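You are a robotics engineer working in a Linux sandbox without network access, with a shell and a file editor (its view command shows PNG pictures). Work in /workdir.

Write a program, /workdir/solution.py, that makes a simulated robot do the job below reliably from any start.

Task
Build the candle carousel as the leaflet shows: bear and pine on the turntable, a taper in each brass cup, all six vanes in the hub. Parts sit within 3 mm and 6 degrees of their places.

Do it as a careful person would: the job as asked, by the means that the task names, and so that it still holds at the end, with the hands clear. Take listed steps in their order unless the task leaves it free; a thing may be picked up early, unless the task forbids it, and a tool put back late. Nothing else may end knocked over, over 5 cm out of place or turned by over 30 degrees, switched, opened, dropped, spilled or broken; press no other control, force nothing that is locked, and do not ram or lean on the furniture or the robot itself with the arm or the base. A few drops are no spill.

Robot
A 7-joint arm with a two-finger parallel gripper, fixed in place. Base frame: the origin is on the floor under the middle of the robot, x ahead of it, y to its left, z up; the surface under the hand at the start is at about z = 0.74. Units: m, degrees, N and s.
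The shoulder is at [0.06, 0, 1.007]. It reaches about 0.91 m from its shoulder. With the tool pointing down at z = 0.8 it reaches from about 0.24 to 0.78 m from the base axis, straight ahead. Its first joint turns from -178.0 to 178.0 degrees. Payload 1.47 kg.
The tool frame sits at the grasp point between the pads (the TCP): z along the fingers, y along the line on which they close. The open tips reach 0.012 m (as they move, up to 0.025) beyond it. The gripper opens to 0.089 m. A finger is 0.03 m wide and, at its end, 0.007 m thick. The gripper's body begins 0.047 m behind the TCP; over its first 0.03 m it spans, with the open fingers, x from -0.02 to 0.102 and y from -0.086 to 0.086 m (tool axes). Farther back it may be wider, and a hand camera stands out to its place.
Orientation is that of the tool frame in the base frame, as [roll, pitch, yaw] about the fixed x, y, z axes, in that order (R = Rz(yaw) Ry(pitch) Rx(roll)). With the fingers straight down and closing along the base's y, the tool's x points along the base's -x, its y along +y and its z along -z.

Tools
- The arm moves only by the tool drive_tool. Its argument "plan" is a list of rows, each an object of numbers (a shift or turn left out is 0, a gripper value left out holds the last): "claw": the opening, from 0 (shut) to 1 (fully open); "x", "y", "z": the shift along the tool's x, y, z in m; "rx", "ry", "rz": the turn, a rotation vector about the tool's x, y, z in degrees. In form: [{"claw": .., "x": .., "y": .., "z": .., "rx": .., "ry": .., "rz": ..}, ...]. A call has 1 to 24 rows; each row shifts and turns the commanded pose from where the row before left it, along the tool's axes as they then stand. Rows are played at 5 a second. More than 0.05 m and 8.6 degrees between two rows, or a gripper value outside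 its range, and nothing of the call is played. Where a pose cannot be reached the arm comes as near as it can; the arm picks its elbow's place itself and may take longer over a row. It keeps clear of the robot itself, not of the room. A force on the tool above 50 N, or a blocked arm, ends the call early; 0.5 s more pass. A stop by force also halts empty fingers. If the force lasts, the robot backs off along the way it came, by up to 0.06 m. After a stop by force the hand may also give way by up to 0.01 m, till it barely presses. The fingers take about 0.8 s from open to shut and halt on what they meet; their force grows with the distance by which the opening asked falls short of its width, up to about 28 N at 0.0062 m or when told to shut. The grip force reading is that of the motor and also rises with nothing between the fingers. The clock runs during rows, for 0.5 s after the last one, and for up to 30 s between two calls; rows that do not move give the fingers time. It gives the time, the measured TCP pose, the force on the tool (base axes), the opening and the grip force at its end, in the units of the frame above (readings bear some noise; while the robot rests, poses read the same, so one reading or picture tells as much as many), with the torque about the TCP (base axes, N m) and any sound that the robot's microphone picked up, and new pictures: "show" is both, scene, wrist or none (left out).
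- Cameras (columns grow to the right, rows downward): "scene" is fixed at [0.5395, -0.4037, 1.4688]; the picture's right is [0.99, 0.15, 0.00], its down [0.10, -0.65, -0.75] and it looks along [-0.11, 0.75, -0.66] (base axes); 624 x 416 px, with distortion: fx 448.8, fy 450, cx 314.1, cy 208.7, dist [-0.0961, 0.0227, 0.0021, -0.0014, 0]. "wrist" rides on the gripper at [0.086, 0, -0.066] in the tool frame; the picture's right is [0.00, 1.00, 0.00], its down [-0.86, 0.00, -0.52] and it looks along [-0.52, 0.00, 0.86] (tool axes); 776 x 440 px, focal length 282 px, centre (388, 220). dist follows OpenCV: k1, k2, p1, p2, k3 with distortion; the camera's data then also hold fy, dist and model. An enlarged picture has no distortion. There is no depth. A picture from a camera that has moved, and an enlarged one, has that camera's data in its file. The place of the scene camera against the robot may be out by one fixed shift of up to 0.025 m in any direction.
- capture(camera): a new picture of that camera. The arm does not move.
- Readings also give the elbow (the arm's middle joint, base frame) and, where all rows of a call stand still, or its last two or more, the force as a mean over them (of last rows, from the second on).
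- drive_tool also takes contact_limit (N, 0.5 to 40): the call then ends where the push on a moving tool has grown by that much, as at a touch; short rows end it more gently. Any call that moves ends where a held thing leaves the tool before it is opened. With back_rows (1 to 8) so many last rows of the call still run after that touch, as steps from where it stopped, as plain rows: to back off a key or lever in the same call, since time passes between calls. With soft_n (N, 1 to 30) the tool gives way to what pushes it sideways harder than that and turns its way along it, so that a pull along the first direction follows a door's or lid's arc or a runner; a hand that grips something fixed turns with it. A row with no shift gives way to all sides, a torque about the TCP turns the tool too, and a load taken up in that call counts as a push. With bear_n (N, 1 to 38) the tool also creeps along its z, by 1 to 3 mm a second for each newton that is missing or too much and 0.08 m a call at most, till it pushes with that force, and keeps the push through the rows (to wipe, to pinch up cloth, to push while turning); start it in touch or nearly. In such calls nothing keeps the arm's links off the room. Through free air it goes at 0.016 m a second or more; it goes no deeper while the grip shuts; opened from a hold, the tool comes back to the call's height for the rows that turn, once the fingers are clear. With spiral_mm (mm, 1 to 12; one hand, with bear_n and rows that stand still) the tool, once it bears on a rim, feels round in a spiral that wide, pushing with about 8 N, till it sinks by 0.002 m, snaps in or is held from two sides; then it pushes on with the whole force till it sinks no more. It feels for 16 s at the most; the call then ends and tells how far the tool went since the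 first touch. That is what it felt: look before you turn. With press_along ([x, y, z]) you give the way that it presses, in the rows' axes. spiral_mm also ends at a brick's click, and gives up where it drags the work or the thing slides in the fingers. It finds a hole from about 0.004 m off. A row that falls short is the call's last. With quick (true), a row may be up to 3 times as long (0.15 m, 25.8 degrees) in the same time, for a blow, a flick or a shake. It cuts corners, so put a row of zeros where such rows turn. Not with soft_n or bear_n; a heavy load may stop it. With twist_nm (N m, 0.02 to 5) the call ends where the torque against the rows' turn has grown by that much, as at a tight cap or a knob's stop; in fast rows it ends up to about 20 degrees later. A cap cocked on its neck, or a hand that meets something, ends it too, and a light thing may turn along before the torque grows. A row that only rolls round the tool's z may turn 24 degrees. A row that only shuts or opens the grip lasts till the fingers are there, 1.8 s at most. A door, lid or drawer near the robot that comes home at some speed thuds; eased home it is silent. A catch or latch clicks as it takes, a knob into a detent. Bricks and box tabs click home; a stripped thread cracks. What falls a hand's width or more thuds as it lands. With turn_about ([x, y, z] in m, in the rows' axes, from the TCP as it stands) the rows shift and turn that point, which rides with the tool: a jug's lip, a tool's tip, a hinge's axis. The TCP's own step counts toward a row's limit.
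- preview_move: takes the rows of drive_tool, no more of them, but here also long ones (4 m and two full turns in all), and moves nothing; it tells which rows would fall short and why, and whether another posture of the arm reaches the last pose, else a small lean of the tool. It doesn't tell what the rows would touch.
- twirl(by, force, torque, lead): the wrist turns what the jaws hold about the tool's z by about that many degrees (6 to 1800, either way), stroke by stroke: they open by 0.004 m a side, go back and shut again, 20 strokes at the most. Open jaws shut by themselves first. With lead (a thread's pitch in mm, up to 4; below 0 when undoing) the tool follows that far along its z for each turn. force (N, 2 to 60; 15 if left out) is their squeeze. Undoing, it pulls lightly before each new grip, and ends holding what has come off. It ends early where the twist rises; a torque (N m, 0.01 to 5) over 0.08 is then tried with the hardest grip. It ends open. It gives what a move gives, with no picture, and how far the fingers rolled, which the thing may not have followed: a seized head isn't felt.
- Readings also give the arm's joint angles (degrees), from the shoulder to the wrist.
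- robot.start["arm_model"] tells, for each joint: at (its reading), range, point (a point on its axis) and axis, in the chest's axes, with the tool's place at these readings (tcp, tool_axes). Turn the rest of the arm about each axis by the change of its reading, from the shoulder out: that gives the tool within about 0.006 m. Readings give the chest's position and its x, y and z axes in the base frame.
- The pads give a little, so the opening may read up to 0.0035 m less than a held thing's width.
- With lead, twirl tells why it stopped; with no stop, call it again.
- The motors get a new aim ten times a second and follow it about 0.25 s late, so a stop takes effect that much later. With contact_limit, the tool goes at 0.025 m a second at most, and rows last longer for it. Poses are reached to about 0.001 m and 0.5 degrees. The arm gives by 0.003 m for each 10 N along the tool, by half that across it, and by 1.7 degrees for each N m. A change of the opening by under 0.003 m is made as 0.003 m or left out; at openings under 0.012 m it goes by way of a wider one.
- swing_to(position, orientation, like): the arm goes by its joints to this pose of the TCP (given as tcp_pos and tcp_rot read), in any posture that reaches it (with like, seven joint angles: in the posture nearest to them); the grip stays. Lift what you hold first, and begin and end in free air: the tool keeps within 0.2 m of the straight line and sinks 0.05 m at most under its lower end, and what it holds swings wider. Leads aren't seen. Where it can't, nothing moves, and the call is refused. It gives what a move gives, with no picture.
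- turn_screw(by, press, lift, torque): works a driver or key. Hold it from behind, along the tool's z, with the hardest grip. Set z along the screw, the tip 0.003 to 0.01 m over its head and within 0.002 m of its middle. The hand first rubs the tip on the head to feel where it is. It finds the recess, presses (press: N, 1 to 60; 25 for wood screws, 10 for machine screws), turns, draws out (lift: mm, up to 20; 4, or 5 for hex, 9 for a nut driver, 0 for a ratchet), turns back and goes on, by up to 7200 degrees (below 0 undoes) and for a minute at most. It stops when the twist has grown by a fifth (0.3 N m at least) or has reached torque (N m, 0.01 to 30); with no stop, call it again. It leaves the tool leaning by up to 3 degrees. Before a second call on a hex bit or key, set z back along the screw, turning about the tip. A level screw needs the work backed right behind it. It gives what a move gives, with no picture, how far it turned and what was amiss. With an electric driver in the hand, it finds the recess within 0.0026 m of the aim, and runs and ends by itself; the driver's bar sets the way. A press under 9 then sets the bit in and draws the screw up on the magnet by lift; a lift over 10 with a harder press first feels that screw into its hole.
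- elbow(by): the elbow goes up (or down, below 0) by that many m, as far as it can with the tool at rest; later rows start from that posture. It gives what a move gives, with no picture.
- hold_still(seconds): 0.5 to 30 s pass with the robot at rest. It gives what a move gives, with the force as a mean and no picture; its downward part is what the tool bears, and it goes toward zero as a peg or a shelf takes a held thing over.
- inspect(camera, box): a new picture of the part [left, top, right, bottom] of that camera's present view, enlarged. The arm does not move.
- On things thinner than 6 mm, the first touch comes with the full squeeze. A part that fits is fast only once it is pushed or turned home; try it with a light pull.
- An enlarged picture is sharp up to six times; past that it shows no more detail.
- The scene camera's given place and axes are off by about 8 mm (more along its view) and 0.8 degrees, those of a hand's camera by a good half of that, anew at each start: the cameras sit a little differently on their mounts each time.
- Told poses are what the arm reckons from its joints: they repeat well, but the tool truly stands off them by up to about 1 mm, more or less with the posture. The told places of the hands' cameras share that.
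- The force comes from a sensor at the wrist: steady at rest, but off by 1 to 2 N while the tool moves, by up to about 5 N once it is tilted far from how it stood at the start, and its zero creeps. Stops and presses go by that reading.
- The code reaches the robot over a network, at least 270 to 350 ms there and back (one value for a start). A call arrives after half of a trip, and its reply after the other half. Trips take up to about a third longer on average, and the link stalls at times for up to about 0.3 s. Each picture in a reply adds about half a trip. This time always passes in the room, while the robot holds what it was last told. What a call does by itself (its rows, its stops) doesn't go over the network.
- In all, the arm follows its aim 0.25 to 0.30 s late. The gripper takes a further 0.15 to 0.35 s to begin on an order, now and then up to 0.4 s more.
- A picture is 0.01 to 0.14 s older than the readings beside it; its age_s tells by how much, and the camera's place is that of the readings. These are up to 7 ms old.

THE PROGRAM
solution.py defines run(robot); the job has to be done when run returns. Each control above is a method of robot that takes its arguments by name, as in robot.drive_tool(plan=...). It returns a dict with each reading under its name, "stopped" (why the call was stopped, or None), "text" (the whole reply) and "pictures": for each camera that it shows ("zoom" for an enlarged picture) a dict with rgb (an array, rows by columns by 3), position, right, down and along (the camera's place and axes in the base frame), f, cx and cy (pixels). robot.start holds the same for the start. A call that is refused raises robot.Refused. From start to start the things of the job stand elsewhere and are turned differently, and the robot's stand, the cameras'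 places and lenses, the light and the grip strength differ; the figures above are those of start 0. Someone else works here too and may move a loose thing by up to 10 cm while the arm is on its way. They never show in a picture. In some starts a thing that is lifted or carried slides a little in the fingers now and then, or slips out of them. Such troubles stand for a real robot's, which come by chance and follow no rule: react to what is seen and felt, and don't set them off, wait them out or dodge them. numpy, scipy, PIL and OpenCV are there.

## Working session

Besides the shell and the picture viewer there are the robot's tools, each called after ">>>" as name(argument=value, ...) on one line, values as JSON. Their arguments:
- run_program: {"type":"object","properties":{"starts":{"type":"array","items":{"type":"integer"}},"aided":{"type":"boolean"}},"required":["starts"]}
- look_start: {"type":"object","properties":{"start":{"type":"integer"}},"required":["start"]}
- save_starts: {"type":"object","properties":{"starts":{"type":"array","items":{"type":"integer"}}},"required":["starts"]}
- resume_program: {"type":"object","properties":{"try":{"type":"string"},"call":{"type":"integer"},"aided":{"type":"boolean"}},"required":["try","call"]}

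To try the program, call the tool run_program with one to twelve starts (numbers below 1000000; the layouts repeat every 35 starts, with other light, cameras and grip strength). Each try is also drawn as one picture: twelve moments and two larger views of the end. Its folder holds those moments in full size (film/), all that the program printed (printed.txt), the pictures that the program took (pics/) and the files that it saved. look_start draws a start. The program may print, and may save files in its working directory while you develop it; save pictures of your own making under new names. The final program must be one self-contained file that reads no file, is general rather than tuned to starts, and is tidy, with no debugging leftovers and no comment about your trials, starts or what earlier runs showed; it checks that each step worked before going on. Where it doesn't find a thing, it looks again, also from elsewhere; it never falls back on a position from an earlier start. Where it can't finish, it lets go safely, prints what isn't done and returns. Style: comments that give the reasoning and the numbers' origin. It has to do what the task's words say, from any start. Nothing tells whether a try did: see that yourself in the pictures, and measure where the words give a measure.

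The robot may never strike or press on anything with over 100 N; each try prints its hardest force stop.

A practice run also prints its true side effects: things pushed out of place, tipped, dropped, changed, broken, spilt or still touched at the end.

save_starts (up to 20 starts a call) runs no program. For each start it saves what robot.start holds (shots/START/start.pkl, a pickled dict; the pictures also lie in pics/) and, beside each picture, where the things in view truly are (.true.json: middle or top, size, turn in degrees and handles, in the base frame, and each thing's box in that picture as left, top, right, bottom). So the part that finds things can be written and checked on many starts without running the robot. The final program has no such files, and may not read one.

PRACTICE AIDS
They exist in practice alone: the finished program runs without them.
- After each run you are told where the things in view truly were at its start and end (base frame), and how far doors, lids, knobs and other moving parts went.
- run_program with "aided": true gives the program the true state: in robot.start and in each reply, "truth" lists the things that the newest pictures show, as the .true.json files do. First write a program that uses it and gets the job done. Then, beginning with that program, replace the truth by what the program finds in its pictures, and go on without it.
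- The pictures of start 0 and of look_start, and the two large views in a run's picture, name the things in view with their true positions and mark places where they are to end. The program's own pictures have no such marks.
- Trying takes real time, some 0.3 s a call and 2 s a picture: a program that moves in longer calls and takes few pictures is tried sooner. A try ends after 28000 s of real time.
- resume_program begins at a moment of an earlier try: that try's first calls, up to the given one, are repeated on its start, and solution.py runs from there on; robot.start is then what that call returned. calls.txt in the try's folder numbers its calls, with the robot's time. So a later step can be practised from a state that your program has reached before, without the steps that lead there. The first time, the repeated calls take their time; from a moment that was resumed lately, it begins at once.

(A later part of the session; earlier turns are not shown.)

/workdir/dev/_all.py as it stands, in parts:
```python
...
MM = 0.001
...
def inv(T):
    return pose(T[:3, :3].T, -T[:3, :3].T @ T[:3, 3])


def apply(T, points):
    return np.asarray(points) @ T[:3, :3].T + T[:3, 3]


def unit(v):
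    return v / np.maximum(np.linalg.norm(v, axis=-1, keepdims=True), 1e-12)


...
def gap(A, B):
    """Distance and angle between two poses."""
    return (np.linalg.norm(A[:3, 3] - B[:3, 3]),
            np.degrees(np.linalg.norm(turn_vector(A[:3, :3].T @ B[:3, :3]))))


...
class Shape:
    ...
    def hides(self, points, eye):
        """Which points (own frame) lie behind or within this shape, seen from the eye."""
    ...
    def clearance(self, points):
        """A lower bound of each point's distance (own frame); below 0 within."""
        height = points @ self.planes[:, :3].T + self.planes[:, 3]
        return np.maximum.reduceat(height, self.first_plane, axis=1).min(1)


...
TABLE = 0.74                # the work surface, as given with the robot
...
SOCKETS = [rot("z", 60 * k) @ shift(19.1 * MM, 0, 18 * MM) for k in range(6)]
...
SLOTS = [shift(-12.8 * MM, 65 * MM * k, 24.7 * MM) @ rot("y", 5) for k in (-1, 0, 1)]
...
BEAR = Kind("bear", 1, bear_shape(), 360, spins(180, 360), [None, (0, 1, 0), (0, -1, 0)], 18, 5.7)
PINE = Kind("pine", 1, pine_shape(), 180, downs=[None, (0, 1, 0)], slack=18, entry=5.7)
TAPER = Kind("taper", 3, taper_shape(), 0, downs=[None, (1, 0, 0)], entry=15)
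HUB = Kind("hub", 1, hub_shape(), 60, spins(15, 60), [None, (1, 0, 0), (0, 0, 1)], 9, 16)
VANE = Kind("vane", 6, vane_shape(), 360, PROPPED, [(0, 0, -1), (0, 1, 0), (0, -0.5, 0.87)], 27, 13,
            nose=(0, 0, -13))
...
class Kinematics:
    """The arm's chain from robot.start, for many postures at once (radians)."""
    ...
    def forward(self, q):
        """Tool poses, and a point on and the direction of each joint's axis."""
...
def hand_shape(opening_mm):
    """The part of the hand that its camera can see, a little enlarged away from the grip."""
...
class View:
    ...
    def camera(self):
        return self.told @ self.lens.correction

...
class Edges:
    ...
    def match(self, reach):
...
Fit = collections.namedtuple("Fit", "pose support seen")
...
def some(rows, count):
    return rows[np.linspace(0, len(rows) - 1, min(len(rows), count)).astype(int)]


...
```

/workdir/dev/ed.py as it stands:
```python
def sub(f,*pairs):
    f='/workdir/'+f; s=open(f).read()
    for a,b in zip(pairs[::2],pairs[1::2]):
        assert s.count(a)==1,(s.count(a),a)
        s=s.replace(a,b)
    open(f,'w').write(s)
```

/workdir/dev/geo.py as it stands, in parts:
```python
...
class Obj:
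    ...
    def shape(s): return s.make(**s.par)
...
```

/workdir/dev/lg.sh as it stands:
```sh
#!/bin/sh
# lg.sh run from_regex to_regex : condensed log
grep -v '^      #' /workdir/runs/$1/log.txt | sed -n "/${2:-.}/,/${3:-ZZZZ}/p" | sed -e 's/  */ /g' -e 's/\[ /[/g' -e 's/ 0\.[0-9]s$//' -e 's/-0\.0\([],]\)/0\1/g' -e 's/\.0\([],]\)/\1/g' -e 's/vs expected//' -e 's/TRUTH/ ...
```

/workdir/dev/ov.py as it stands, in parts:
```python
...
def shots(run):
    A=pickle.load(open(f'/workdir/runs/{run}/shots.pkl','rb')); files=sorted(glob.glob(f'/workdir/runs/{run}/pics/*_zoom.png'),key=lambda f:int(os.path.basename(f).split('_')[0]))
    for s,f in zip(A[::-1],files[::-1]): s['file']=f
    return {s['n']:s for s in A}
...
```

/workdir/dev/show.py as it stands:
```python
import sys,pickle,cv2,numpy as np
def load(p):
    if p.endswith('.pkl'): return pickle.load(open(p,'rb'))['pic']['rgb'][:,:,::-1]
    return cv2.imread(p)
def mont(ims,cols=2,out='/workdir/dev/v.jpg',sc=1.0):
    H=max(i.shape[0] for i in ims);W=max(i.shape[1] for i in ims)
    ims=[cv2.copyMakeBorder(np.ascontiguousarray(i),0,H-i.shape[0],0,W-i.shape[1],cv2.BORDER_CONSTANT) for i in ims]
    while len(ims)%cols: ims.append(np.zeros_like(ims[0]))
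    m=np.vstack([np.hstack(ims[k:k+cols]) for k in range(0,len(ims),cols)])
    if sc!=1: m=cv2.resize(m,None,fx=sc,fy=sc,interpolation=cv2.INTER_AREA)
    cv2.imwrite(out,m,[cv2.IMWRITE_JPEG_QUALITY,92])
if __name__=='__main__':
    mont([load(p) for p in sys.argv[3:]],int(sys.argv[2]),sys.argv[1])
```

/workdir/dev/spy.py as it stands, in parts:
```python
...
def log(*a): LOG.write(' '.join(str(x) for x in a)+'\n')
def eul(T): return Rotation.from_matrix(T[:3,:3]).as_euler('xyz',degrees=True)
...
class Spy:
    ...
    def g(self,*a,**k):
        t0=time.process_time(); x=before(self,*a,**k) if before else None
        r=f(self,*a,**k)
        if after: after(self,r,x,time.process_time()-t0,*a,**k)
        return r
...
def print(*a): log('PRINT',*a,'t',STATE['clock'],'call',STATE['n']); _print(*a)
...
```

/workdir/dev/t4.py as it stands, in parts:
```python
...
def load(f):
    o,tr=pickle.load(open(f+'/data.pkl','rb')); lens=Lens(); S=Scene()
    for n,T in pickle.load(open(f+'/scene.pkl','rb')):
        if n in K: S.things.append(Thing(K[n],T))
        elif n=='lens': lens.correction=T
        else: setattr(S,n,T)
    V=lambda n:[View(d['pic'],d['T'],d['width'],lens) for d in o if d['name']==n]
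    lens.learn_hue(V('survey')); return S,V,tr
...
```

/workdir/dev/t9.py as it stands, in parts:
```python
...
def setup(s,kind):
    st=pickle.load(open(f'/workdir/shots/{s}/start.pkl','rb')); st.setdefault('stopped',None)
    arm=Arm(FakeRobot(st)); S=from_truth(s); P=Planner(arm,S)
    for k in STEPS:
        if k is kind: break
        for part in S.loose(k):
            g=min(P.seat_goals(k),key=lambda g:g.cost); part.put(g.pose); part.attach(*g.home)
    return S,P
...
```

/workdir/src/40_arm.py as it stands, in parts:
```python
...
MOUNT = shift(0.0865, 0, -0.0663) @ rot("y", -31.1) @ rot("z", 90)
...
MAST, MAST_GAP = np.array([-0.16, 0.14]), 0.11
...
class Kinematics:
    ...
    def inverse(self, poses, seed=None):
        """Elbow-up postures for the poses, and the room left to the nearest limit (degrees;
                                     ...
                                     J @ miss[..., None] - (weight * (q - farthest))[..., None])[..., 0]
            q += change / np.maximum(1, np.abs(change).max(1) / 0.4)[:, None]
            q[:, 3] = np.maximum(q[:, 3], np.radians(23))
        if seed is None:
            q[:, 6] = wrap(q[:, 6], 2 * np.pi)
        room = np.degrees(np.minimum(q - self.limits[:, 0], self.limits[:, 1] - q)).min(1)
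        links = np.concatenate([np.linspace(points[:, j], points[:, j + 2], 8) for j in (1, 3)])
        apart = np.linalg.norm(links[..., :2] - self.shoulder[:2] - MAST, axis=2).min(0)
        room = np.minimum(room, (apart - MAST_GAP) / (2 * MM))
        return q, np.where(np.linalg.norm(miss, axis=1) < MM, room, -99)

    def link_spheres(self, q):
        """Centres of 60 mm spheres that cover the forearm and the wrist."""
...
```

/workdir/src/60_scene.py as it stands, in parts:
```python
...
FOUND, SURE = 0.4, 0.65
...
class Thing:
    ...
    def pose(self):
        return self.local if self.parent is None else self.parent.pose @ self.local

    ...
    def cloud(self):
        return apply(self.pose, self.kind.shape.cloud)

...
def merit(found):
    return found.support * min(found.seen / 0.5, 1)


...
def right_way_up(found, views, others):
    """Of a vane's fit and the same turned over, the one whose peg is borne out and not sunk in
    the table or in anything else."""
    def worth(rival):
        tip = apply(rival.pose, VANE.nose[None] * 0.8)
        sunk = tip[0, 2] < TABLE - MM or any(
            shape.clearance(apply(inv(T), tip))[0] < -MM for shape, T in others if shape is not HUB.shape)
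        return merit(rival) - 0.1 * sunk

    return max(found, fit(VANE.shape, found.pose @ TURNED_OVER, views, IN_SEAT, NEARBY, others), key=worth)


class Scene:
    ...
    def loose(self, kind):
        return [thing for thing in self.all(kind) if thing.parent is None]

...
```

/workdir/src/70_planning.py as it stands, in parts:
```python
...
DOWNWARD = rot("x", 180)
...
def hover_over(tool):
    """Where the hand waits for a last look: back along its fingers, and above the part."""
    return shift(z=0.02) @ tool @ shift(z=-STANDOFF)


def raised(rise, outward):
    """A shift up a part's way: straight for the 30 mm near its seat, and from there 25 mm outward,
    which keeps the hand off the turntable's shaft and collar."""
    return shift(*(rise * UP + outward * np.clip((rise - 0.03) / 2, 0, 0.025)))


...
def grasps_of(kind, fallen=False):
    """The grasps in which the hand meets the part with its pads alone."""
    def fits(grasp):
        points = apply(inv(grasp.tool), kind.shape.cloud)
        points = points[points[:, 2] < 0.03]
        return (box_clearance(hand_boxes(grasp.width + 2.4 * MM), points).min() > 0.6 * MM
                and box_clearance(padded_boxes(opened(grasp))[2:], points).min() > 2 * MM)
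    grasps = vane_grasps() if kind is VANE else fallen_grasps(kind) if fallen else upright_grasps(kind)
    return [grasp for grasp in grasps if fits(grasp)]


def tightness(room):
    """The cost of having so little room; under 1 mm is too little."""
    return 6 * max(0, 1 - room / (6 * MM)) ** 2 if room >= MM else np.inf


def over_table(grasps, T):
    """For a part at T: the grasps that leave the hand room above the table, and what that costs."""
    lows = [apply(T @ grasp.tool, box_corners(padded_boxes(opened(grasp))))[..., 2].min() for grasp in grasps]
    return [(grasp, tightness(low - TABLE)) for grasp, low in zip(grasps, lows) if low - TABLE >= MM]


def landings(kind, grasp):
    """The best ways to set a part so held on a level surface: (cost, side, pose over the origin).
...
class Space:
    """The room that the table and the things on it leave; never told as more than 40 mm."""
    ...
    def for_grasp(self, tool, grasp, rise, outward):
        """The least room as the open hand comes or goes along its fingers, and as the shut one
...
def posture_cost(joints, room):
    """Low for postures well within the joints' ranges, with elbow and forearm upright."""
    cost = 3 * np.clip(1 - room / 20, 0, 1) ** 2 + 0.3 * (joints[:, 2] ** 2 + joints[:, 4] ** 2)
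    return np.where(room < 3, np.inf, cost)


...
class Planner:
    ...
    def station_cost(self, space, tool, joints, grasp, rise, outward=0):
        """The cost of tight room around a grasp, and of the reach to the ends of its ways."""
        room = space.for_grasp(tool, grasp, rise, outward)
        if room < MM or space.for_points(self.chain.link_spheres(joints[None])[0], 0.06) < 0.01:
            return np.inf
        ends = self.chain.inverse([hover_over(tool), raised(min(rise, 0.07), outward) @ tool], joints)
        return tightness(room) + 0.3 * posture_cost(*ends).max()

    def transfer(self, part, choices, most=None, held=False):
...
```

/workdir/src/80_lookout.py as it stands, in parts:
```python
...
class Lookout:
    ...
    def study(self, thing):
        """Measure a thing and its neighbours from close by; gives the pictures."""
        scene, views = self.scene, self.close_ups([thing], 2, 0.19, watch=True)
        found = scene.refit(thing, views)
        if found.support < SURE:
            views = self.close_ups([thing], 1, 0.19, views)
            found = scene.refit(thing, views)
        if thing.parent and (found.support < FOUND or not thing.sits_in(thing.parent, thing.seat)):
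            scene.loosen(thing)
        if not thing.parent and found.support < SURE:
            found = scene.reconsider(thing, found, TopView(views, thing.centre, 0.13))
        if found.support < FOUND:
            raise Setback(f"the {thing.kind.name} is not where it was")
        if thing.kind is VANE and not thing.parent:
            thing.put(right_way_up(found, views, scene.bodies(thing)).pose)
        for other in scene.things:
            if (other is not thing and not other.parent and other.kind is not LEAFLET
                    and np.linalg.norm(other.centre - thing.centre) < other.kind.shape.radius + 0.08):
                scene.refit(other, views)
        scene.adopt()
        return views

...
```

```bash
cd /workdir; grep -n -B9 -m2 "did not shut" runs/018_start105/log.txt | cut -c1-200; echo; grep -v '^      #' runs/018_start51/log.txt | grep -B14 -m1 "does not sit" | cut -c1-170; grep -B8 -m1 "does not sit" runs/018_start51/log.txt | cut -c1-170
```

```text
615-      #360 swing t674.1 n0 [0.1989, 0.4382, 0.9759] [-174.9, 19.8, -132.6] w0.0165 F[0.8, 1.2, 0.5] q[75, -12, 3, 133, -19, 46, -137] ''
616-      #361 swing t675.6 n0 [0.1996, 0.4382, 0.8618] [-174.4, 20.0, -132.4] w0.0165 F[0.9, 1.2, 0.5] q[71, 0, 4, 141, -32, 28, -124] ''
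617-      #362 inspect [367, 140, 596, 270]
618-    refit vane s0.82 seen4.5/5 moved [ 0.  -0.   0.1] 0.1deg  TRUTH d[-1.1  0.3  6.1] yaw -0 tilt 175/5 0.1s
619-      #363 drive t677.5 n2 [0.1991, 0.4369, 0.8417] [-174.8, 19.9, -132.5] w0.0165 F[0.6, 0.9, 0.7] q[71, 3, 4, 141, -35, 24, -121] ''
620-      #364 drive t680.6 n11 [0.2127, 0.4458, 0.8001] [-174.8, 19.9, -132.5] w0.0165 F[0.8, 1.0, 0.8] q[70, 11, 1, 139, -44, 19, -114] ''
621-      #365 drive t682.3 n2 [0.2127, 0.4458, 0.8] [-174.9, 19.9, -132.5] w0.0 F[0.9, 1.3, 0.5] q[70, 11, 1, 139, -44, 19, -114] ''
622-      #366 drive t684.1 n2 [0.2127, 0.4458, 0.8001] [-174.8, 19.9, -132.5] w0.0159 F[0.9, 1.2, 0.6] q[70, 11, 1, 139, -44, 19, -114] ''
623-      #367 drive t686.4 n7 [0.1992, 0.4373, 0.862] [-174.9, 19.9, -132.5] w0.0159 F[0.8, 1.1, 0.4] q[70, 0, 6, 141, -31, 27, -125] ''
624:PRINT Setback: the fingers did not shut on the vane. t 686.4 call 367
--
701-      #409 swing t767.0 n0 [0.4173, 0.1178, 0.9765] [173.2, -39.7, -125.8] w0.0159 F[-1.7, -1.2, 0.6] q[26, 14, 0, 100, -12, 105, 155] ''
702-      #410 swing t768.5 n0 [0.4174, 0.1179, 0.8561] [173.1, -39.9, -125.7] w0.0159 F[-1.8, -1.2, 0.5] q[26, 22, 0, 109, -11, 88, 158] ''
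703-      #411 inspect [200, 177, 411, 297]
704-    refit vane s0.75 seen4.6/5 moved [ 0.  -0.1 -0.1] 0.1deg  TRUTH d[0.2 0.4 6.7] yaw -0 tilt 175/5 0.1s
705-      #412 drive t770.4 n2 [0.417, 0.1175, 0.836] [173.2, -39.8, -125.8] w0.0159 F[-1.7, -1.4, 0.8] q[26, 24, 0, 110, -12, 85, 159] ''
706-      #413 drive t773.5 n11 [0.3963, 0.0978, 0.8018] [173.2, -39.8, -125.8] w0.0159 F[-1.6, -1.2, 0.6] q[25, 23, -1, 118, -12, 78, 159] ''
707-      #414 drive t775.1 n2 [0.3964, 0.098, 0.802] [173.2, -39.8, -125.8] w0.0 F[-1.7, -1.2, 0.6] q[25, 23, -1, 118, -12, 78, 159] ''
708-      #415 drive t776.8 n2 [0.3965, 0.098, 0.802] [173.2, -39.8, -125.8] w0.0159 F[-1.8, -1.1, 0.7] q[25, 23, -1, 118, -12, 78, 159] ''
709-      #416 drive t779.1 n7 [0.4178, 0.1179, 0.8561] [173.2, -39.7, -125.7] w0.0159 F[-2.1, -1.1, 0.5] q[26, 22, -1, 110, -11, 88, 158] ''
710:PRINT Setback: the fingers did not shut on the vane. t 779.1 call 416

    plan pine cost 4.7 1.4s grasp [-15.9, -0.0, 47.6] [-180.0, 30.0, -180.0] w8.0 seat [498.8, 287.2, 773.7] [-0.1, -0.2, -135.8]
  take
    refit pine s0.68 seen3.7/5 moved [-0.1 -0.  -0.1] 0.3deg  TRUTH d[ 0.1  0.2 -0.5] yaw 0 tilt 0/0 0.1s
    hold pine s0.71 seen0.25 vs expected [0.7, 0.0, 1.4] [-0.1, -0.8, 0.0]  TRUTH d[-0.1  0.8 -1.7] yaw 0 tilt 1/0
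    plan pine cost 9.0 1.2s grasp [-16.1, -0.0, 49.1] [-179.9, 29.2, -180.0] w8.0 TABLE [139.9, 540.1, 740.0] [0.0, 0.0, -90.0]
  put_down
  NOT built 6s cpu
STEP pine t 297.1 call 141
    plan pine cost 0.9 0.7s grasp [12.8, 0.0, 41.4] [-180.0, -60.0, -180.0] w8.0 seat [498.8, 287.2, 773.7] [-0.1, -0.2, -135.8]
  study pine [140.0, 540.9, 740.0] [0.0, 0.0, -90.2]
    refit pine s0.73 seen2.7/4 moved [-0.3  1.3 -0.2] 0.0deg  TRUTH d[-0.4  0.2 -0.3] yaw -0 tilt 0/0 0.1s
    plan pine cost 0.9 0.7s grasp [12.8, 0.0, 41.4] [-180.0, -60.0, -180.0] w8.0 seat [498.8, 287.2, 773.7] [-0.1, -0.2, -135.8]
  take
    refit pine s0.74 seen3.2/5 moved [-0.  -0.  -0.1] 0.1deg  TRUTH d[-0.4  0.2 -0.3] yaw -0 tilt 0/0 0.1s
PRINT Setback: the pine does not sit in the fingers as it should. t 325.6 call 159
      #153 inspect [325, 216, 465, 296]
    refit pine s0.74 seen3.2/5 moved [-0.  -0.  -0.1] 0.1deg  TRUTH d[-0.4  0.2 -0.3] yaw -0 tilt 0/0 0.1s
      #154 drive t315.9 n2 [0.1389, 0.4904, 0.8041] [-179.7, -60.3, 89.5] w0.016 F[-0.9, -1.5, 0.4] q[69, 37, 4, 151, -16, -67, -4] ''
      #155 drive t319.2 n11 [0.1389, 0.5292, 0.7817] [-179.7, -60.2, 89.6] w0.016 F[-1.1, -1.4, 0.7] q[70, 43, 5, 142, -14, -64, -5] ''
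      #156 drive t320.8 n2 [0.1392, 0.5291, 0.7815] [-179.7, -60.2, 89.5] w0.008 F[-1.0, -1.3, 0.6] q[70, 43, 5, 142, -14, -64, -5] ''
      #157 drive t323.7 n10 [0.1387, 0.5291, 0.8208] [-179.7, -60.2, 89.5] w0.008 F[-0.8, -1.0, 0.7] q[71, 34, 4, 146, -15, -59, -2] ''
      #158 inspect [298, 254, 494, 365]
      #159 hold_ t325.6 n0 [0.1387, 0.5292, 0.8208] [-179.7, -60.2, 89.5] w0.008 F[-0.7, -1.0, 0.6] q[71, 34, 4, 146, -15, -60, -2] ''
PRINT Setback: the pine does not sit in the fingers as it should. t 325.6 call 159
```

```bash
cd /workdir/dev && python3 ov.py 018_start51 2 153 158 && cd .. && for s in 105 45 47 51 63; do echo "== $s"; grep -E "^    hold|lowered" runs/018_start$s/log.txt | sed -e 's/  */ /g' -e 's/vs expected//' -e 's/TRUTH/T/' -e 's/, /,/g' | awk '/hold/{k=$2; s=substr($3,2); n[k]++; if(!(k in mn)||s<mn[k])mn[k]=s; t[k]+=s} /lowered/{l++} END{for(k in n)printf "%s n%d min%s mean%.2f; ",k,n[k],mn[k],t[k]/n[k]; print "lowered",l}'; grep -c "^  insert" runs/018_start$s/log.txt; done
```

```text
== 105
pine n7 min0.57 mean0.68; vane n16 min0.51 mean0.64; hub n4 min0.58 mean0.61; turntable n4 min0.70 mean0.73; bear n7 min0.51 mean0.55; taper n18 min0.47 mean0.57; lowered 11
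11
== 45
pine n6 min0.51 mean0.69; vane n18 min0.50 mean0.67; hub n4 min0.62 mean0.65; turntable n4 min0.67 mean0.72; bear n7 min0.49 mean0.56; taper n18 min0.47 mean0.63; lowered 11
11
== 47
pine n1 min0.88 mean0.88; turntable n4 min0.68 mean0.73; bear n10 min0.40 mean0.72; lowered 2
2
== 51
pine n1 min0.71 mean0.71; turntable n4 min0.66 mean0.76; bear n6 min0.43 mean0.64; lowered 2
2
== 63
pine n7 min0.60 mean0.68; vane n37 min0.47 mean0.68; hub n4 min0.72 mean0.75; turntable n4 min0.71 mean0.72; bear n6 min0.63 mean0.67; taper n18 min0.53 mean0.64; lowered 12
12
```

View /workdir/dev/v.jpg

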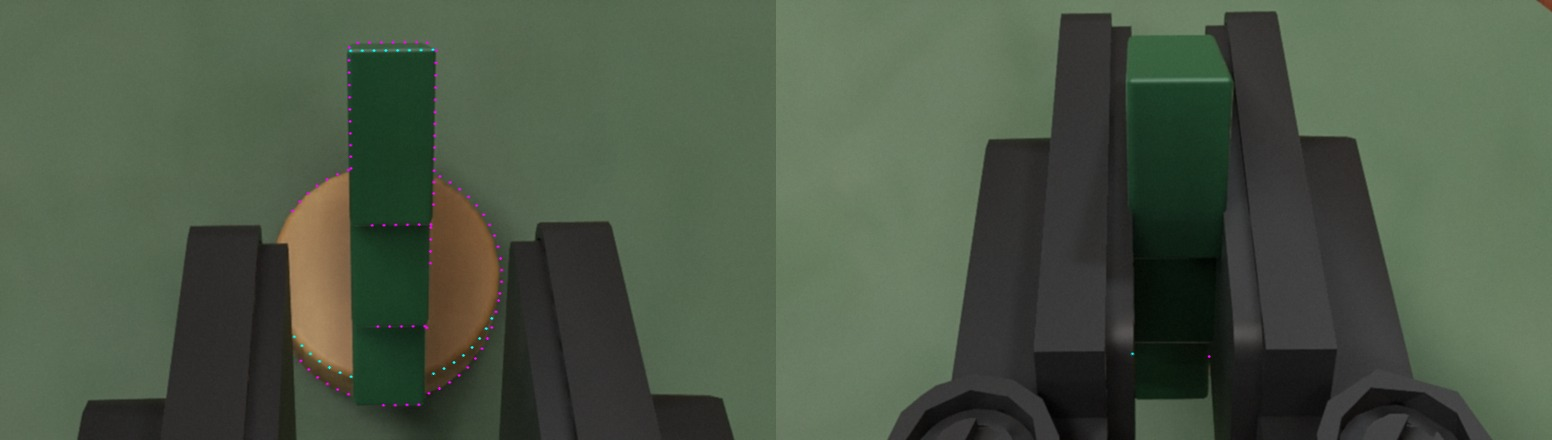

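```bash
cd /workdir && c() { cut -c1-${1:-175} | sed -e 's/  */ /g' -e 's/, /,/g'; }; grep -B7 -m1 "no free way" runs/018_start45/log.txt | c; echo; grep -B5 -m1 "out of reach" runs/018_start47/log.txt | c 330; echo; grep -v '^      #' runs/018_start63/log.txt | grep -B6 -m1 "no longer" | c; echo;  grep -v '^      #' runs/018_start45/log.txt | grep -B4 -m2 "no longer" | c
```

```text
 refit pine s0.63 seen0.6/1 moved [-0.7 0.4 0.1] 0.4deg misfit 0.8mm 0.4deg TRUTH d[ 0.3 0.9 -0.3] yaw -1 tilt 0/0 0.0s
 built 6s cpu
STEP taper t 317.2 call 166
 plan taper cost 0.0 1.0s grasp [-3.9,0.0,74.5] [180.0,-15.0,0.0] w18.0 seat [474.6,408.0,764.5] [-0.1,-0.0,-103.1]
 plan taper cost 0.0 0.6s grasp [0.0,0.0,75.0] [180.0,0.0,-80.0] w18.0 seat [437.7,249.1,764.5] [-0.0,0.1,-13.1]
 plan taper cost 0.0 0.7s grasp [0.0,-0.0,75.0] [180.0,0.0,-140.0] w18.0 seat [437.7,249.1,764.5] [0.1,0.0,46.9]
 study taper [697.4,-14.7,745.6] [0.3,0.4,1.8]
PRINT Setback: there is no free way for the arm. t 317.2 call 166

 #101 inspect [280,196,567,358]
 hold bear s0.75 seen0.13 vs expected [0.4,0.0,-0.3] [-0.0,0.3,0.1] TRUTH d[-1.1 -0.8 1.4] yaw -0 tilt 0/0
 refit turntable s0.57 seen1.1/2 moved [ 0.1 -0.1 0.1] 0.6deg misfit 0.4mm 0.4deg TRUTH d[-0. -0.8 0.6] yaw 2 tilt 0/0 1.0s
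 #102 drive t211.8 n12 [0.4279,0.3771,0.9359] [-178.7,-43.3,46.6] w0.008 F[8.6,17.2,15.3] q[51,0,5,138,72,-5,-65] ''
 #103 drive t213.7 n4 [0.4321,0.363,0.9614] [179.0,-36.0,46.1] w0.008 F[2.5,-1.0,-0.7] q[39,-7,5,142,3,9,-4] ''
PRINT Setback: the arm fell short: out of reach. t 213.7 call 103

 refit turntable s0.83 seen0.9/1 moved [0.2 0. 0.1] 0.9deg misfit 0.2mm 0.1deg TRUTH d[-0.2 0.5 1. ] yaw -1 tilt 0/0 0.0s
 built 4s cpu
STEP bear t 157.2 call 74
 plan bear cost 2.3 1.5s grasp [-17.9,-0.0,46.6] [-180.0,30.0,-180.0] w8.0 seat [335.4,276.4,774.4] [-0.2,-0.1,-138.5]
 study bear [277.1,699.0,740.0] [0.0,0.0,55.8]
 refit bear s0.02 seen0.7/1 moved [ 0.2 -0.3 -0. ] 0.6deg TRUTH d[-65.6 63.7 0.2] yaw 9 tilt 0/0 0.1s
PRINT Setback: a bear is no longer where it was. t 166.6 call 80

 plan vane cost 1.0 1.5s grasp [19.0,0.0,30.3] [-180.0,0.0,-180.0] w7.8 seat [414.6,358.4,921.0] [-0.3,0.3,75.8]
 plan vane cost 3.7 1.8s grasp [15.6,-3.4,29.9] [171.9,7.9,178.9] w9.4 seat [414.6,358.4,921.0] [-0.3,0.3,75.8]
 study vane [534.5,109.4,752.8] [-32.7,8.2,10.1]
 refit vane s0.09 seen0.8/1 moved [-2.1 21.1 28.5] 177.3deg TRUTH d[-18.2 90.6 22.9] yaw -11 tilt 142/144 0.3s
PRINT Setback: a vane is no longer where it was. t 860.0 call 447
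--
 plan vane cost inf 1.4s
 plan vane cost 14.2 1.9s grasp [21.0,-23.4,6.0] [-90.0,0.0,0.0] w12.0 TABLE [568.6,102.9,757.8] [-59.0,5.3,-5.9]
 study vane [570.0,87.6,744.5] [-90.0,-9.9,10.9]
 refit vane s0.37 seen0.9/1 moved [ 3.2 -16. 0.8] 14.8deg TRUTH d[-3. 4.4 -3.6] yaw 9 tilt 98/33 0.4s
PRINT Setback: a vane is no longer where it was. t 1189.8 call 592
```

```bash
cd /workdir && c() { cut -c1-${1:-175} | sed -e 's/  */ /g' -e 's/, /,/g'; }; grep -B22 -m1 "out of reach" runs/018_start47/log.txt | grep -E "#|plan" | c 330; echo; W=125 dev/lg.sh 018_start45 "STEP vane" "call 700" | grep -vE "plan vane|hold|settled|refit (hub|turntable|base|vane holder|taper|bear|pine|candle)|find_car|approach" | head -75
```

```text
 #93 drive t193.0 n2 [0.1476,0.6798,0.7814] [179.8,-39.9,165.8] w0.008 F[0.3,0.6,0.0] q[67,61,8,62,36,67,-112] ''
 #94 drive t195.9 n10 [0.1476,0.6794,0.8212] [179.9,-39.9,165.8] w0.008 F[0.5,1.0,0.1] q[66,57,8,62,36,69,-110] ''
 #95 inspect [255,206,509,350]
 plan bear cost 0.4 0.1s grasp [-16.5,0.0,40.0] [179.9,-39.6,0.2] w8.0 seat [457.3,365.1,774.1] [0.0,0.0,46.1]
 #96 swing t198.8 n0 [0.1466,0.6794,0.9901] [-179.9,-40.0,165.8] w0.008 F[0.3,0.9,0.2] q[68,50,3,47,38,88,-99] ''
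 #97 swing t203.2 n0 [0.4281,0.371,0.9841] [-179.9,-39.6,46.2] w0.008 F[0.9,0.8,-0.2] q[45,-9,1,143,5,7,-5] ''
 #98 inspect [0,0,776,440]
 #99 inspect [287,205,543,350]
 #100 drive t207.7 n12 [0.4278,0.3708,0.9327] [179.7,-39.8,47.2] w0.008 F[0.1,2.1,0.3] q[51,-2,-3,146,15,-3,-15] ''
 #101 inspect [280,196,567,358]
 #102 drive t211.8 n12 [0.4279,0.3771,0.9359] [-178.7,-43.3,46.6] w0.008 F[8.6,17.2,15.3] q[51,0,5,138,72,-5,-65] ''
 #103 drive t213.7 n4 [0.4321,0.363,0.9614] [179.0,-36.0,46.1] w0.008 F[2.5,-1.0,-0.7] q[39,-7,5,142,3,9,-4] ''

STEP vane t 617.3 call 329
 study vane [222.3,405.4,762] [0.6,3.4,142.1]
 refit vane s0.85 seen3.4/4 moved [1.1 0.4 3.5] 2.3deg T d[0.2 0.7 0.4] yaw 0 tilt 5/5
 refit vane s0.89 seen2.9/4 moved [0.8 -0.6 2. ] 1.6deg T d[0.2 0.7 0.3] yaw 0 tilt 5/5
 take
 refit vane s0.76 seen4.6/5 moved [-0.1 0. -0.5] 0.3deg T d[-0.3 1.1 6.4] yaw 0 tilt 175/5
PRINT Setback: the fingers did not shut on the vane. t 671.2 call 349
SURVEY t 676.2
 AUDIT
 study bear [439.2,312.3,773.7] [0,0.9,-132.9]
 refit vane s0.66 seen2.1/9 moved [0.1 0.6 -0.8] 2.1deg T d[-0.3 1.8 6.8] yaw 0 tilt 176/5
 refit vane s0.70 seen4.4/9 moved [-0.3 0.4 -0.1] 0.4deg T d[0.7 1.4 2.1] yaw -1 tilt 35/33
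 refit vane s0.72 seen2.3/9 moved [-0.4 1.1 1.4] 0.6deg T d[-0.1 1.9 1.2] yaw 0 tilt 6/5
 refit vane s0.62 seen3.7/9 moved [0.3 0.1 -0.8] 2.7deg T d[-0.1 1.2 1. ] yaw 0 tilt 32/33
 refit vane s0.74 seen3.7/9 moved [-0.1 0.2 -0.2] 0.8deg T d[-0.5 0.9 0.1] yaw -0 tilt 30/33
 refit vane s0.65 seen4.4/9 moved [-0.4 -0.1 0.8] 1.2deg T d[-0.4 0.7 1.7] yaw -0 tilt 33/33
 search leaflet effort0 +1 2s ['[681.4,638.3,740] [0,0,-42]']
 surveyed 10s missing [] strangers 0
STEP vane t 733.8 call 389
 study vane [262.1,458.9,766.6] [-0.2,5.9,143]
 refit vane s0.88 seen3.2/4 moved [0.1 -0.7 -2.8] 1.1deg T d[-0.2 1.1 -0.7] yaw 0 tilt 5/5
 refit vane s0.79 seen2.8/4 moved [-0.1 -0.8 -0.3] 1.7deg T d[-0.4 0.9 6. ] yaw 0 tilt 176/5
 take
 refit vane s0.74 seen4.5/5 moved [-0. 0. 0.7] 0.4deg T d[-0.6 1.4 6. ] yaw 0 tilt 175/5
PRINT Setback: the fingers did not shut on the vane. t 783.4 call 410
SURVEY t 789.0
 AUDIT
 refit vane s0.68 seen2.6/10 moved [-0.3 0.6 -0. ] 0.4deg T d[-0.7 1.6 6.2] yaw 0 tilt 176/5
 refit vane s0.68 seen4.3/10 moved [-0.1 -0.2 0.8] 3.7deg T d[0.5 1.2 1.7] yaw -0 tilt 32/33
 refit vane s0.65 seen2.6/10 moved [0.5 1.1 -0.6] 1.9deg T d[-0.4 2.1 6.1] yaw 1 tilt 176/5
 refit vane s0.56 seen4.5/10 moved [0.7 -0.1 -0.2] 1.9deg T d[0.5 1. 0.3] yaw 0 tilt 31/33 1.0s
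 refit vane s0.68 seen3.8/10 moved [0.3 -0.5 0.4] 3.5deg T d[-0.3 0.9 0.8] yaw 0 tilt 34/33
 refit vane s0.60 seen4.4/10 moved [-0.3 -0.5 2.2] 1.5deg T d[-0. 0.6 2.9] yaw -1 tilt 33/33 1.0s
 search leaflet effort0 +1 2s ['[681.4,638.3,740] [0,0,-42]']
 surveyed 11s missing [] strangers 0
STEP vane t 831.2 call 439
 study vane [534.5,109.4,752.8] [-32.7,8.2,10.1]
 refit vane s0.09 seen0.8/1 moved [-2.1 21.1 28.5] 177.3deg T d[-18.2 90.6 22.9] yaw -11 tilt 142/144
PRINT Setback: a vane is no longer where it was. t 860.0 call 447
SURVEY t 865.3
 AUDIT
 refit vane s0.67 seen2.7/10 moved [0.2 0.6 0.4] 1.6deg T d[-0.5 2.2 6.6] yaw 0 tilt 175/5
 refit vane s0.62 seen4.5/10 moved [0.5 0.3 -0.4] 2.1deg T d[0.9 1.3 0.6] yaw -1 tilt 31/33 1.4s
 refit vane s0.67 seen2.4/10 moved [-0.8 -0.9 -0.6] 1.5deg T d[-0.6 2. 5.6] yaw -0 tilt 176/5
 refit vane s0.65 seen3.8/10 moved [-0.9 0.1 0.6] 3.9deg T d[-0.1 1.2 1.6] yaw 0 tilt 34/33 1.2s
 refit vane s0.01 seen4.4/10 moved [-0. 1.2 -0.9] 1.1deg T d[-16.3 88.3 -1.9] yaw 4 tilt 35/150 1.3s
 refit vane s0.65 seen4.3/10 moved [1.7 0.4 -7.9] 5.4deg T d[0.1 0.3 -1.2] yaw 0 tilt 34/33
 search leaflet effort0 +1 2s ['[681.4,638.3,740] [0,0,-42]']
 search vane effort0 +1 5s ['[550.6,29.7,755.1] [149.6,3.9,6.3]']
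 surveyed 17s missing [] strangers 78
STEP vane t 909.2 call 477
 study vane [621.3,382.9,749.4] [-33.5,6.7,128.3]
 refit vane s0.89 seen3.5/4 moved [-0.7 0.2 3.1] 2.4deg T d[-0.2 0.5 0.2] yaw 0 tilt 33/33
 take
 refit vane s0.88 seen4.3/5 moved [-0. 0. 0.1] 0.2deg T d[-0.2 0.6 0.2] yaw 0 tilt 33/33
 insert
 lowered: touched False short [0. 0.1 1.4]
 refit vane s0.79 seen0.8/1 moved [-0.3 0.3 0.1] 3.2deg misfit 0.5mm 3.2deg T d[-0.2 0.5 0.2] yaw -1 tilt 9/9
 built 26s cpu
STEP vane t 997.1 call 511
 study vane [451.7,555.4,753.9] [-29.3,9.8,-17.5]
 refit vane s0.79 seen3.6/4 moved [-0.5 -0.8 -1.3] 3.4deg T d[0.5 0.7 -0.1] yaw -0 tilt 34/33
 take
 refit vane s0.69 seen4.4/5 moved [-0. 0.1 0. ] 0.2deg T d[0.5 0.8 0. ] yaw -0 tilt 34/33
 put_down
 NOT built 19s cpu
STEP vane t 1067.2 call 538
 study vane [143.6,645.2,752.5] [-32,8.7,-151.9]
 refit vane s0.80 seen3.6/4 moved [-2.3 5.2 0.4] 4.7deg T d[0.1 0.5 0.3] yaw -0 tilt 34/33
 take
 refit vane s0.81 seen4.2/5 moved [0. 0.1 0.1] 0.1deg T d[0.1 0.6 0.3] yaw -0 tilt 34/33
 insert
 lowered: touched False short [0.5 0.1 0.4]
 refit vane s0.75 seen0.6/1 moved [-0. -0.5 -0.1] 3.4deg misfit 0.5mm 3.4deg T d[-0.1 1.1 -0.5] yaw -0 tilt 8/9
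 built 15s cpu
```

```bash
cd /workdir/dev && cat > q5.py <<'EOF'
import re,glob,sys,numpy as np
rows=[]
for f in sum([glob.glob(f'/workdir/runs/{p}*/log.txt') for p in sys.argv[1:]],[]):
    prev=None
    for l in open(f):
        m=re.match(r'\s+#(\d+) (\w+) t([\d.]+) n(\d+) (\[.*?\]) (\[.*?\]) w\S+ F(\[.*?\]) q(\[.*?\])',l)
        if not m: continue
        q=np.array(eval(m[8])); p=np.array(eval(m[5])); F=np.array(eval(m[7]))
        if prev is not None and m[2]=='drive' and np.linalg.norm(p-prev[1])>.003:
            rows.append((f.split('/')[-2],m[1],prev[0],q,np.linalg.norm(p-prev[1]),np.linalg.norm(F-prev[2]),(float(m[3])-prev[3])/int(m[4])))
        prev=(q,p,F,float(m[3]))
print(len(rows))
for r in rows:
    a,b=r[2],r[3]
    if abs(a[4]-b[4])>16 or min(abs(a[5]),abs(b[5]))<12 or a[5]*b[5]<0 or r[5]>9: print(r[0][4:],r[1],a[2:6],b[2:6],'%.0fmm dF%.0f %.2fs/row'%(r[4]*1e3,r[5],r[6]))
EOF
python3 q5.py 017 018 | head -50; cat > th.py <<'EOF'
# th.py run name : changes in the truth of things over the pictures
import pickle,sys,numpy as np
A=pickle.load(open(f'/workdir/runs/{sys.argv[1]}/shots.pkl','rb')); seen=[]
for s in A:
    for t in s['truth']:
        if sys.argv[2] in t['name'] and not any(np.linalg.norm(np.subtract(t['centre'],c))<.004 for c in seen) and t['centre'][2]<.772:
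            seen.append(t['centre']); print(s['n'],t['name'],t['centre'],t['yaw'],t['tilt'])
EOF
python3 th.py 018_start45 "carousel vane"; grep -E "#44[0-7] " ../runs/018_start45/log.txt | cut -c1-130
```

```text
1172
start0 355 [  6 139  -1  46] [ 72 138  31  58] 61mm dF0 0.21s/row
start0 438 [  4 139  -1  46] [ 70 138  32  58] 72mm dF0 0.21s/row
start2 87 [  0 123 -18   6] [ -2 123 -20   3] 20mm dF0 1.05s/row
start2 88 [ -2 123 -20   3] [ -3 117 -21   0] 45mm dF0 0.29s/row
start2 90 [ -3 117 -21   0] [  1 118 -21   5] 40mm dF0 0.30s/row
start2 138 [ -9 103 -58   5] [-12 102 -60   3] 21mm dF0 1.00s/row
start2 139 [-12 102 -60   3] [-11  94 -59   2] 45mm dF0 0.29s/row
start2 141 [-11  94 -59   2] [ -4  96 -56   7] 40mm dF0 0.29s/row
start2 145 [  1  95 -28  23] [-22  68   8  95] 291mm dF2 0.26s/row
start2 734 [  0 152 -32  36] [13 81 -6 98] 365mm dF1 0.31s/row
start63 160 [-22 103  -6  -8] [-22 102  -5 -10] 20mm dF0 0.95s/row
start63 161 [-22 102  -5 -10] [-20  92  -5  -8] 45mm dF0 0.27s/row
start63 163 [-20  92  -5  -8] [-19  93  -6  -5] 39mm dF0 0.28s/row
start45 89 [  3 100   5  12] [ 2 92  5 11] 45mm dF0 0.29s/row
start45 91 [ 2 92  5 11] [ 2 93  4 15] 40mm dF0 0.29s/row
start45 96 [  4 131  10   0] [  6 130  10  -7] 51mm dF1 0.24s/row
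start45 98 [  8 130  10  -7] [  8 136  10   0] 63mm dF0 0.31s/row
start45 156 [  2 151 -12  10] [ 10 155 -18  -2] 52mm dF0 0.44s/row
start45 158 [ 10 155 -18  -2] [ 58 158 -11 -14] 52mm dF0 0.33s/row
start45 165 [127 156 -26 -30] [126 159  51 -20] 63mm dF0 0.33s/row
start45 349 [  3 149 -50  13] [  5 153 -28  22] 63mm dF0 0.33s/row
start45 534 [  0  38 -20  97] [ 0 75 28 75] 324mm dF1 0.25s/row
start45 550 [  8 116  61  13] [  8 110  64  10] 45mm dF0 0.30s/row
start45 552 [  8 110  64  10] [  2 112  56  15] 53mm dF0 0.27s/row
start45 712 [  5 153 -31  18] [  4 150 -48  12] 45mm dF0 0.28s/row
start45 715 [  4 150 -48  12] [  6 153 -25  22] 64mm dF0 0.34s/row
start45 823 [  3 149 -49  12] [  5 153 -27  22] 64mm dF0 0.33s/row
start45 880 [  1 149 -49  12] [  3 153 -28  22] 65mm dF0 0.31s/row
start45 1058 [  5 148 -48  12] [  7 152 -26  22] 64mm dF0 0.31s/row
start45 1117 [  3 150 -48  12] [  4 153 -27  22] 64mm dF0 0.33s/row
start45 1294 [  4 148 -47  12] [  6 152 -26  22] 64mm dF2 0.33s/row
start45 1353 [  3 149 -48  13] [  5 153 -27  22] 64mm dF0 0.33s/row
start51 104 [ -1 148  -1   6] [  5 151  -5  -4] 52mm dF0 0.38s/row
start51 106 [  5 151  -5  -4] [ 16 152   1 -15] 52mm dF0 0.33s/row
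start51 374 [ -1 141 -61 -25] [ -6  94 -53  69] 603mm dF1 0.25s/row
start51 431 [ -3  78 -52  99] [ 21 123 -64  11] 525mm dF3 0.28s/row
start51 432 [ 21 123 -64  11] [  8 140 -65 -25] 259mm dF1 0.34s/row
start51 697 [ -2 142 -58 -24] [-10  92 -51  72] 613mm dF2 0.25s/row
start47 100 [  1 143   5   7] [ -3 146  15  -3] 51mm dF2 0.38s/row
start47 102 [ -3 146  15  -3] [  5 138  72  -5] 7mm dF23 0.34s/row
start47 103 [  5 138  72  -5] [  5 142   3   9] 29mm dF25 0.47s/row
start47 160 [  6 143   7   6] [  9 146   2  -4] 51mm dF1 0.38s/row
start47 162 [  9 146   2  -4] [-28 146 -27 -14] 52mm dF1 0.32s/row
start47 268 [  1  68  32 113] [-35  89   0  90] 89mm dF1 0.25s/row
start47 269 [-35  89   0  90] [-16 105 -56  71] 112mm dF2 0.24s/row
start47 481 [  1  68  32 113] [-34  89  -1  90] 88mm dF1 0.25s/row
start47 482 [-34  89  -1  90] [-16 105 -56  71] 112mm dF1 0.25s/row
start47 536 [  6  74  44 100] [-28  93  -5  84] 109mm dF0 0.25s/row
start47 537 [-28  93  -5  84] [-21 104 -54  73] 113mm dF1 0.33s/row
5 carousel vane [0.182, 0.436, 0.763] 143.0 5
5 carousel vane [0.221, 0.488, 0.763] 143.0 5
5 carousel vane [0.5, 0.54, 0.747] -17.0 33
5 carousel vane [0.588, 0.422, 0.747] 128.0 33
5 carousel vane [0.585, 0.119, 0.747] 10.0 33
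5 carousel vane [0.812, 0.343, 0.747] -55.0 33
447 carousel vane [0.601, 0.034, 0.749] 6.0 144
540 carousel vane [0.099, 0.621, 0.747] -147.0 33
592 carousel vane [0.625, 0.084, 0.747] 7.0 33
      #440 swing t852.4 n0 [0.5662, 0.1991, 0.9739] [179.9, -9.9, -76.4] w0.02 F[0.2, 0.2, 0.0] q[26, 16, 0, 96, -10, 71, 105] ''
      #441 swing t853.7 n0 [0.5665, 0.1999, 0.8632] [179.9, -10.0, -76.4] w0.02 F[0.5, 0.5, 0.3] q[26, 22, -1, 106, -12, 55, 108] 
      #442 inspect [0, 0, 776, 440]
      #443 inspect [285, 32, 498, 153]
      #444 swing t857.1 n0 [0.5669, 0.2002, 0.9728] [-180.0, -10.0, -76.4] w0.02 F[0.3, 0.3, 0.0] q[26, 16, 0, 96, -10, 70, 106] '
      #445 swing t858.5 n0 [0.5764, 0.099, 0.9732] [180.0, 10.1, -106.4] w0.02 F[0.1, 0.2, 0.1] q[14, 8, -7, 108, 12, 61, 108] ''
      #446 swing t860.0 n0 [0.576, 0.0977, 0.8455] [180.0, 10.0, -106.6] w0.02 F[0.1, 0.4, 0.1] q[7, 17, 0, 118, 14, 42, 105] ''
      #447 inspect [0, 0, 776, 440]
```

```bash
cd /workdir/dev && cat > /tmp/d.py <<'EOF'
from lib import *
import re
st=pickle.load(open('/workdir/shots/0/start.pkl','rb')); C=Kinematics(st); rows=[]
def smin(q):
    T,points,axes=C.forward(np.radians(q)); J=np.concatenate([np.cross(axes,T[:,None,:3,3]-points),0.2*axes],2)
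    return np.linalg.svd(J,compute_uv=False)[:,-1]
for f in glob.glob('/workdir/runs/01[78]*/log.txt'):
    prev=None
    for l in open(f):
        m=re.match(r'\s+#(\d+) (\w+) t([\d.]+) n(\d+) (\[.*?\]) (\[.*?\]) w\S+ F(\[.*?\]) q(\[.*?\])',l)
        if not m: continue
        q=np.array(eval(m[8])); p=np.array(eval(m[5]))
        if prev is not None and m[2]=='drive' and .003<np.linalg.norm(p-prev[1])<.1:
            rows.append((smin(np.linspace(prev[0],q,9)).min(),f.split('/')[-2][9:],m[1],prev[0],q))
        prev=(q,p)
rows.sort(key=lambda r:r[0])
for r in rows[:16]+[r for r in rows[16:] if abs(r[3]-r[4])[[2,4]].max()>30][:8]: print('%.4f'%r[0],r[1],r[2],r[3][1:6],r[4][1:6])
print(np.percentile([r[0] for r in rows],[2,5,10,25,50,75])*1e3)
print(smin(np.array([[0,60,0,q4,0,70,0] for q4 in (27,30,35,40,50)]))*1e3)
EOF
./py /tmp/d.py
```

```text
0.0021 47 162 [ -2   9 146   2  -4] [  7 -28 146 -27 -14]
0.0042 51 106 [ -7   5 151  -5  -4] [  3  16 152   1 -15]
0.0070 47 160 [ -9   6 143   7   6] [ -2   9 146   2  -4]
0.0079 47 102 [ -2  -3 146  15  -3] [  0   5 138  72  -5]
0.0080 47 103 [  0   5 138  72  -5] [ -7   5 142   3   9]
0.0084 47 100 [ -9   1 143   5   7] [ -2  -3 146  15  -3]
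0.0126 51 108 [  3  16 152   1 -15] [ 14  13 151   0 -25]
0.0127 47 164 [  7 -28 146 -27 -14] [ 18 -26 145 -29 -25]
0.0127 51 104 [-14  -1 148  -1   6] [ -7   5 151  -5  -4]
0.0148 45 158 [-14  10 155 -18  -2] [ -7  58 158 -11 -14]
0.0148 45 160 [ -7  58 158 -11 -14] [-14 123 157 -22 -27]
0.0174 51 114 [ 17  13 151   0 -28] [  1  17 158 -15 -19]
0.0175 45 165 [-17 127 156 -26 -30] [  9 126 159  51 -20]
0.0179 47 170 [ 22 -27 145 -26 -28] [  6 -31 152 -24 -19]
0.0186 51 141 [57  2 59 -5 93] [ 64   2  36  -5 109]
0.0226 63 404 [66  3 39 20 98] [66  3 41 20 96]
0.0647 47 268 [ 49   1  68  32 113] [ 44 -35  89   0  90]
0.0647 47 481 [ 50   1  68  32 113] [ 43 -34  89  -1  90]
0.0690 0 355 [ -5   6 139  -1  46] [-28  72 138  31  58]
0.0704 0 438 [ -4   4 139  -1  46] [-28  70 138  32  58]
[29.7 34.1 44.6 64.3 76.1 90.1]
[ 6.  10.2 17.1 23.6 35.8]
```

```bash
cd /workdir/dev && cat > /tmp/e.py <<'EOF'
from ed import sub
sub('src/40_arm.py',
'''        room = np.minimum(room, (apart - MAST_GAP) / (2 * MM))
''','''        room = np.minimum(room, (apart - MAST_GAP) / (2 * MM))
        # With joints 2 and 6 both near 0 the arm is singular, and rows throw it about.
        room = np.minimum(room, np.degrees(np.hypot(q[:, 1], q[:, 5])) - 15)
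''')
sub('src/70_planning.py',
'''        ends = self.chain.inverse([hover_over(tool), raised(min(rise, 0.07), outward) @ tool], joints)
        return tightness(room) + 0.3 * posture_cost(*ends).max()
''','''        ends = [hover_over(tool)] + [raised(min(rise, up), outward) @ tool for up in (0.07, 0.11, 0.15)]
        costs = posture_cost(*self.chain.inverse(ends, joints))
        # Higher than 70 mm, the arm can go by its joints if it must.
        return tightness(room) + 0.5 * max(*costs[:2], min(costs.max(), 8))
''',
'''    """The grasps in which the hand meets the part with its pads alone."""
''','''    """The grasps in which the hand meets the part with its pads alone. They cost more where the
    fingers hide the part's lowest 12 mm from the camera."""
    def blindness(grasp):
        foot = some(kind.shape.cloud[kind.shape.cloud[:, 2] < kind.nose[2] + 12 * MM], 40)
        return hand_shape(round(grasp.width / MM)).hides(apply(inv(grasp.tool), foot), MOUNT[:3, 3]).mean()

''',
'''    return [grasp for grasp in grasps if fits(grasp)]
''','''    return [grasp._replace(cost=grasp.cost + 6 * grasp.firm * max(0, blindness(grasp) - 0.5))
            for grasp in grasps if fits(grasp)]
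''')
sub('src/60_scene.py',
'''    the table or in anything else."""''','''    the table or in anything else, unless that has a hole for it."""''',
'''        sunk = tip[0, 2] < TABLE - MM or any(
            shape.clearance(apply(inv(T), tip))[0] < -MM for shape, T in others if shape is not HUB.shape)
''','''        sunk = tip[0, 2] < TABLE - MM or any(
            shape.clearance(apply(inv(T), tip))[0] < -MM
            and not any(gap(T @ hole, rival.pose)[0] < 6 * MM for hole in SLOTS + SOCKETS) for shape, T in others)
''',
'''        return merit(rival) - 0.1 * sunk
''','''        return merit(rival) - 0.1 * sunk + 0.01 * (rival is found)
''')
sub('src/80_lookout.py',
'''        if found.support < FOUND:
            knocked =''','''        if found.seen < 0.08:
            found = Fit(expected, 1.0, 0.0)  # too little shows to know better
        if found.support < FOUND:
            knocked =''')
EOF
./py /tmp/e.py; cat > /tmp/d.py <<'EOF'
from t6 import *
sys.argv=sys.argv[:2]
exec(open('t9.py').read().split('rng=')[0])
S,P=setup(10,VANE); part=max(S.loose(VANE),key=lambda v:v.pose[0,3])
G=[g for g,_ in over_table(grasps_of(VANE,False),part.pose)]; print(len(G))
tools=part.pose@np.array([g.tool for g in G]); j,room=P.chain.inverse(tools)
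out=unit((part.pose[:3,3]-P.chain.shoulder)*(1,1,0))
o=np.argsort(-tools[:,:3,2]@out)[:200:14]
sp=Space(S,part)
for k in o: print('%.0f'%np.degrees(np.arcsin(tools[k,:3,2]@out)),eul(G[k].tool).round(),'%.1f'%(G[k].width*1e3),round(room[k]),round(sp.for_grasp(tools[k],G[k],.05,0)*1e3,1),P.station_cost(sp,tools[k],j[k],G[k],.053),len(landings(VANE,G[k])))
for k in (BEAR,PINE,TAPER,VANE): print(k.name,sorted({(round(eul(inv(DOWNWARD)@g.tool)[1]),round(g.cost,1)) for g in grasps_of(k) if g.firm})[::max(1,len(grasps_of(k))//60)][:24])
EOF
./py /tmp/d.py
```

```text
433
23 [121.  15. 156.] 14.3 -4 1.7 4.153837681675645 2
20 [-123.    9.   13.] 14.3 -99 1.7 inf 2
11 [ 136.    0. -180.] 13.9 -99 6.7 inf 2
10 [ 136.   -6. -174.] 13.9 -99 6.1 inf 2
4 [-140.  -35.  -26.] 13.0 -99 3.8 inf 2
1 [147.  14. 171.] 13.0 -99 10.6 inf 2
-0 [148.   7. 176.] 13.0 -99 12.3 inf 2
-1 [-148.    0.    0.] 13.0 -99 12.5 inf 2
-2 [149.  38. 160.] 12.0 -99 3.6 inf 2
-3 [-147.   14.    9.] 13.0 -99 7.8 inf 2
-5 [153.  25. 168.] 12.0 -99 6.8 inf 2
-7 [-155.  -15.   -7.] 12.0 -99 8.3 inf 2
-8 [-156.   -7.   -3.] 12.0 -99 9.9 inf 2
-9 [-156.    0.    0.] 12.0 -99 10.1 inf 2
-10 [ 156.   -7. -177.] 12.0 -99 4.5 inf 2
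bear [(-60, 0.0), (-50, 0.0), (-40, 0.0), (-30, 0.0), (-15, 0.0), (0, 0.0), (15, 0.0), (30, 0.0), (40, 0.0), (40, 0.7), (50, 0.4), (60, np.float64(0.4))]
pine [(-60, 0.0), (-60, 0.7), (-50, 0.4), (-40, 0.3), (-30, 0.0), (-30, 0.7), (0, 0.4), (15, 0.7), (30, np.float64(0.4)), (30, np.float64(0.8)), (40, np.float64(0.4)), (40, np.float64(0.8)), (50, np.float64(0.4)), (50, np.float64(0.8)), (50, np.float64(1.1)), (60, np.float64(0.7)), (60, np.float64(1.3))]
taper [(-60, 0.0), (-30, 0.4), (15, 0.0), (45, 0.4)]
vane [(-42, np.float64(0.3)), (-28, np.float64(1.4)), (-16, 1.9), (-8, 2.2), (0, 1.9), (8, 1.8), (16, 2.3), (41, 2.2)]
```

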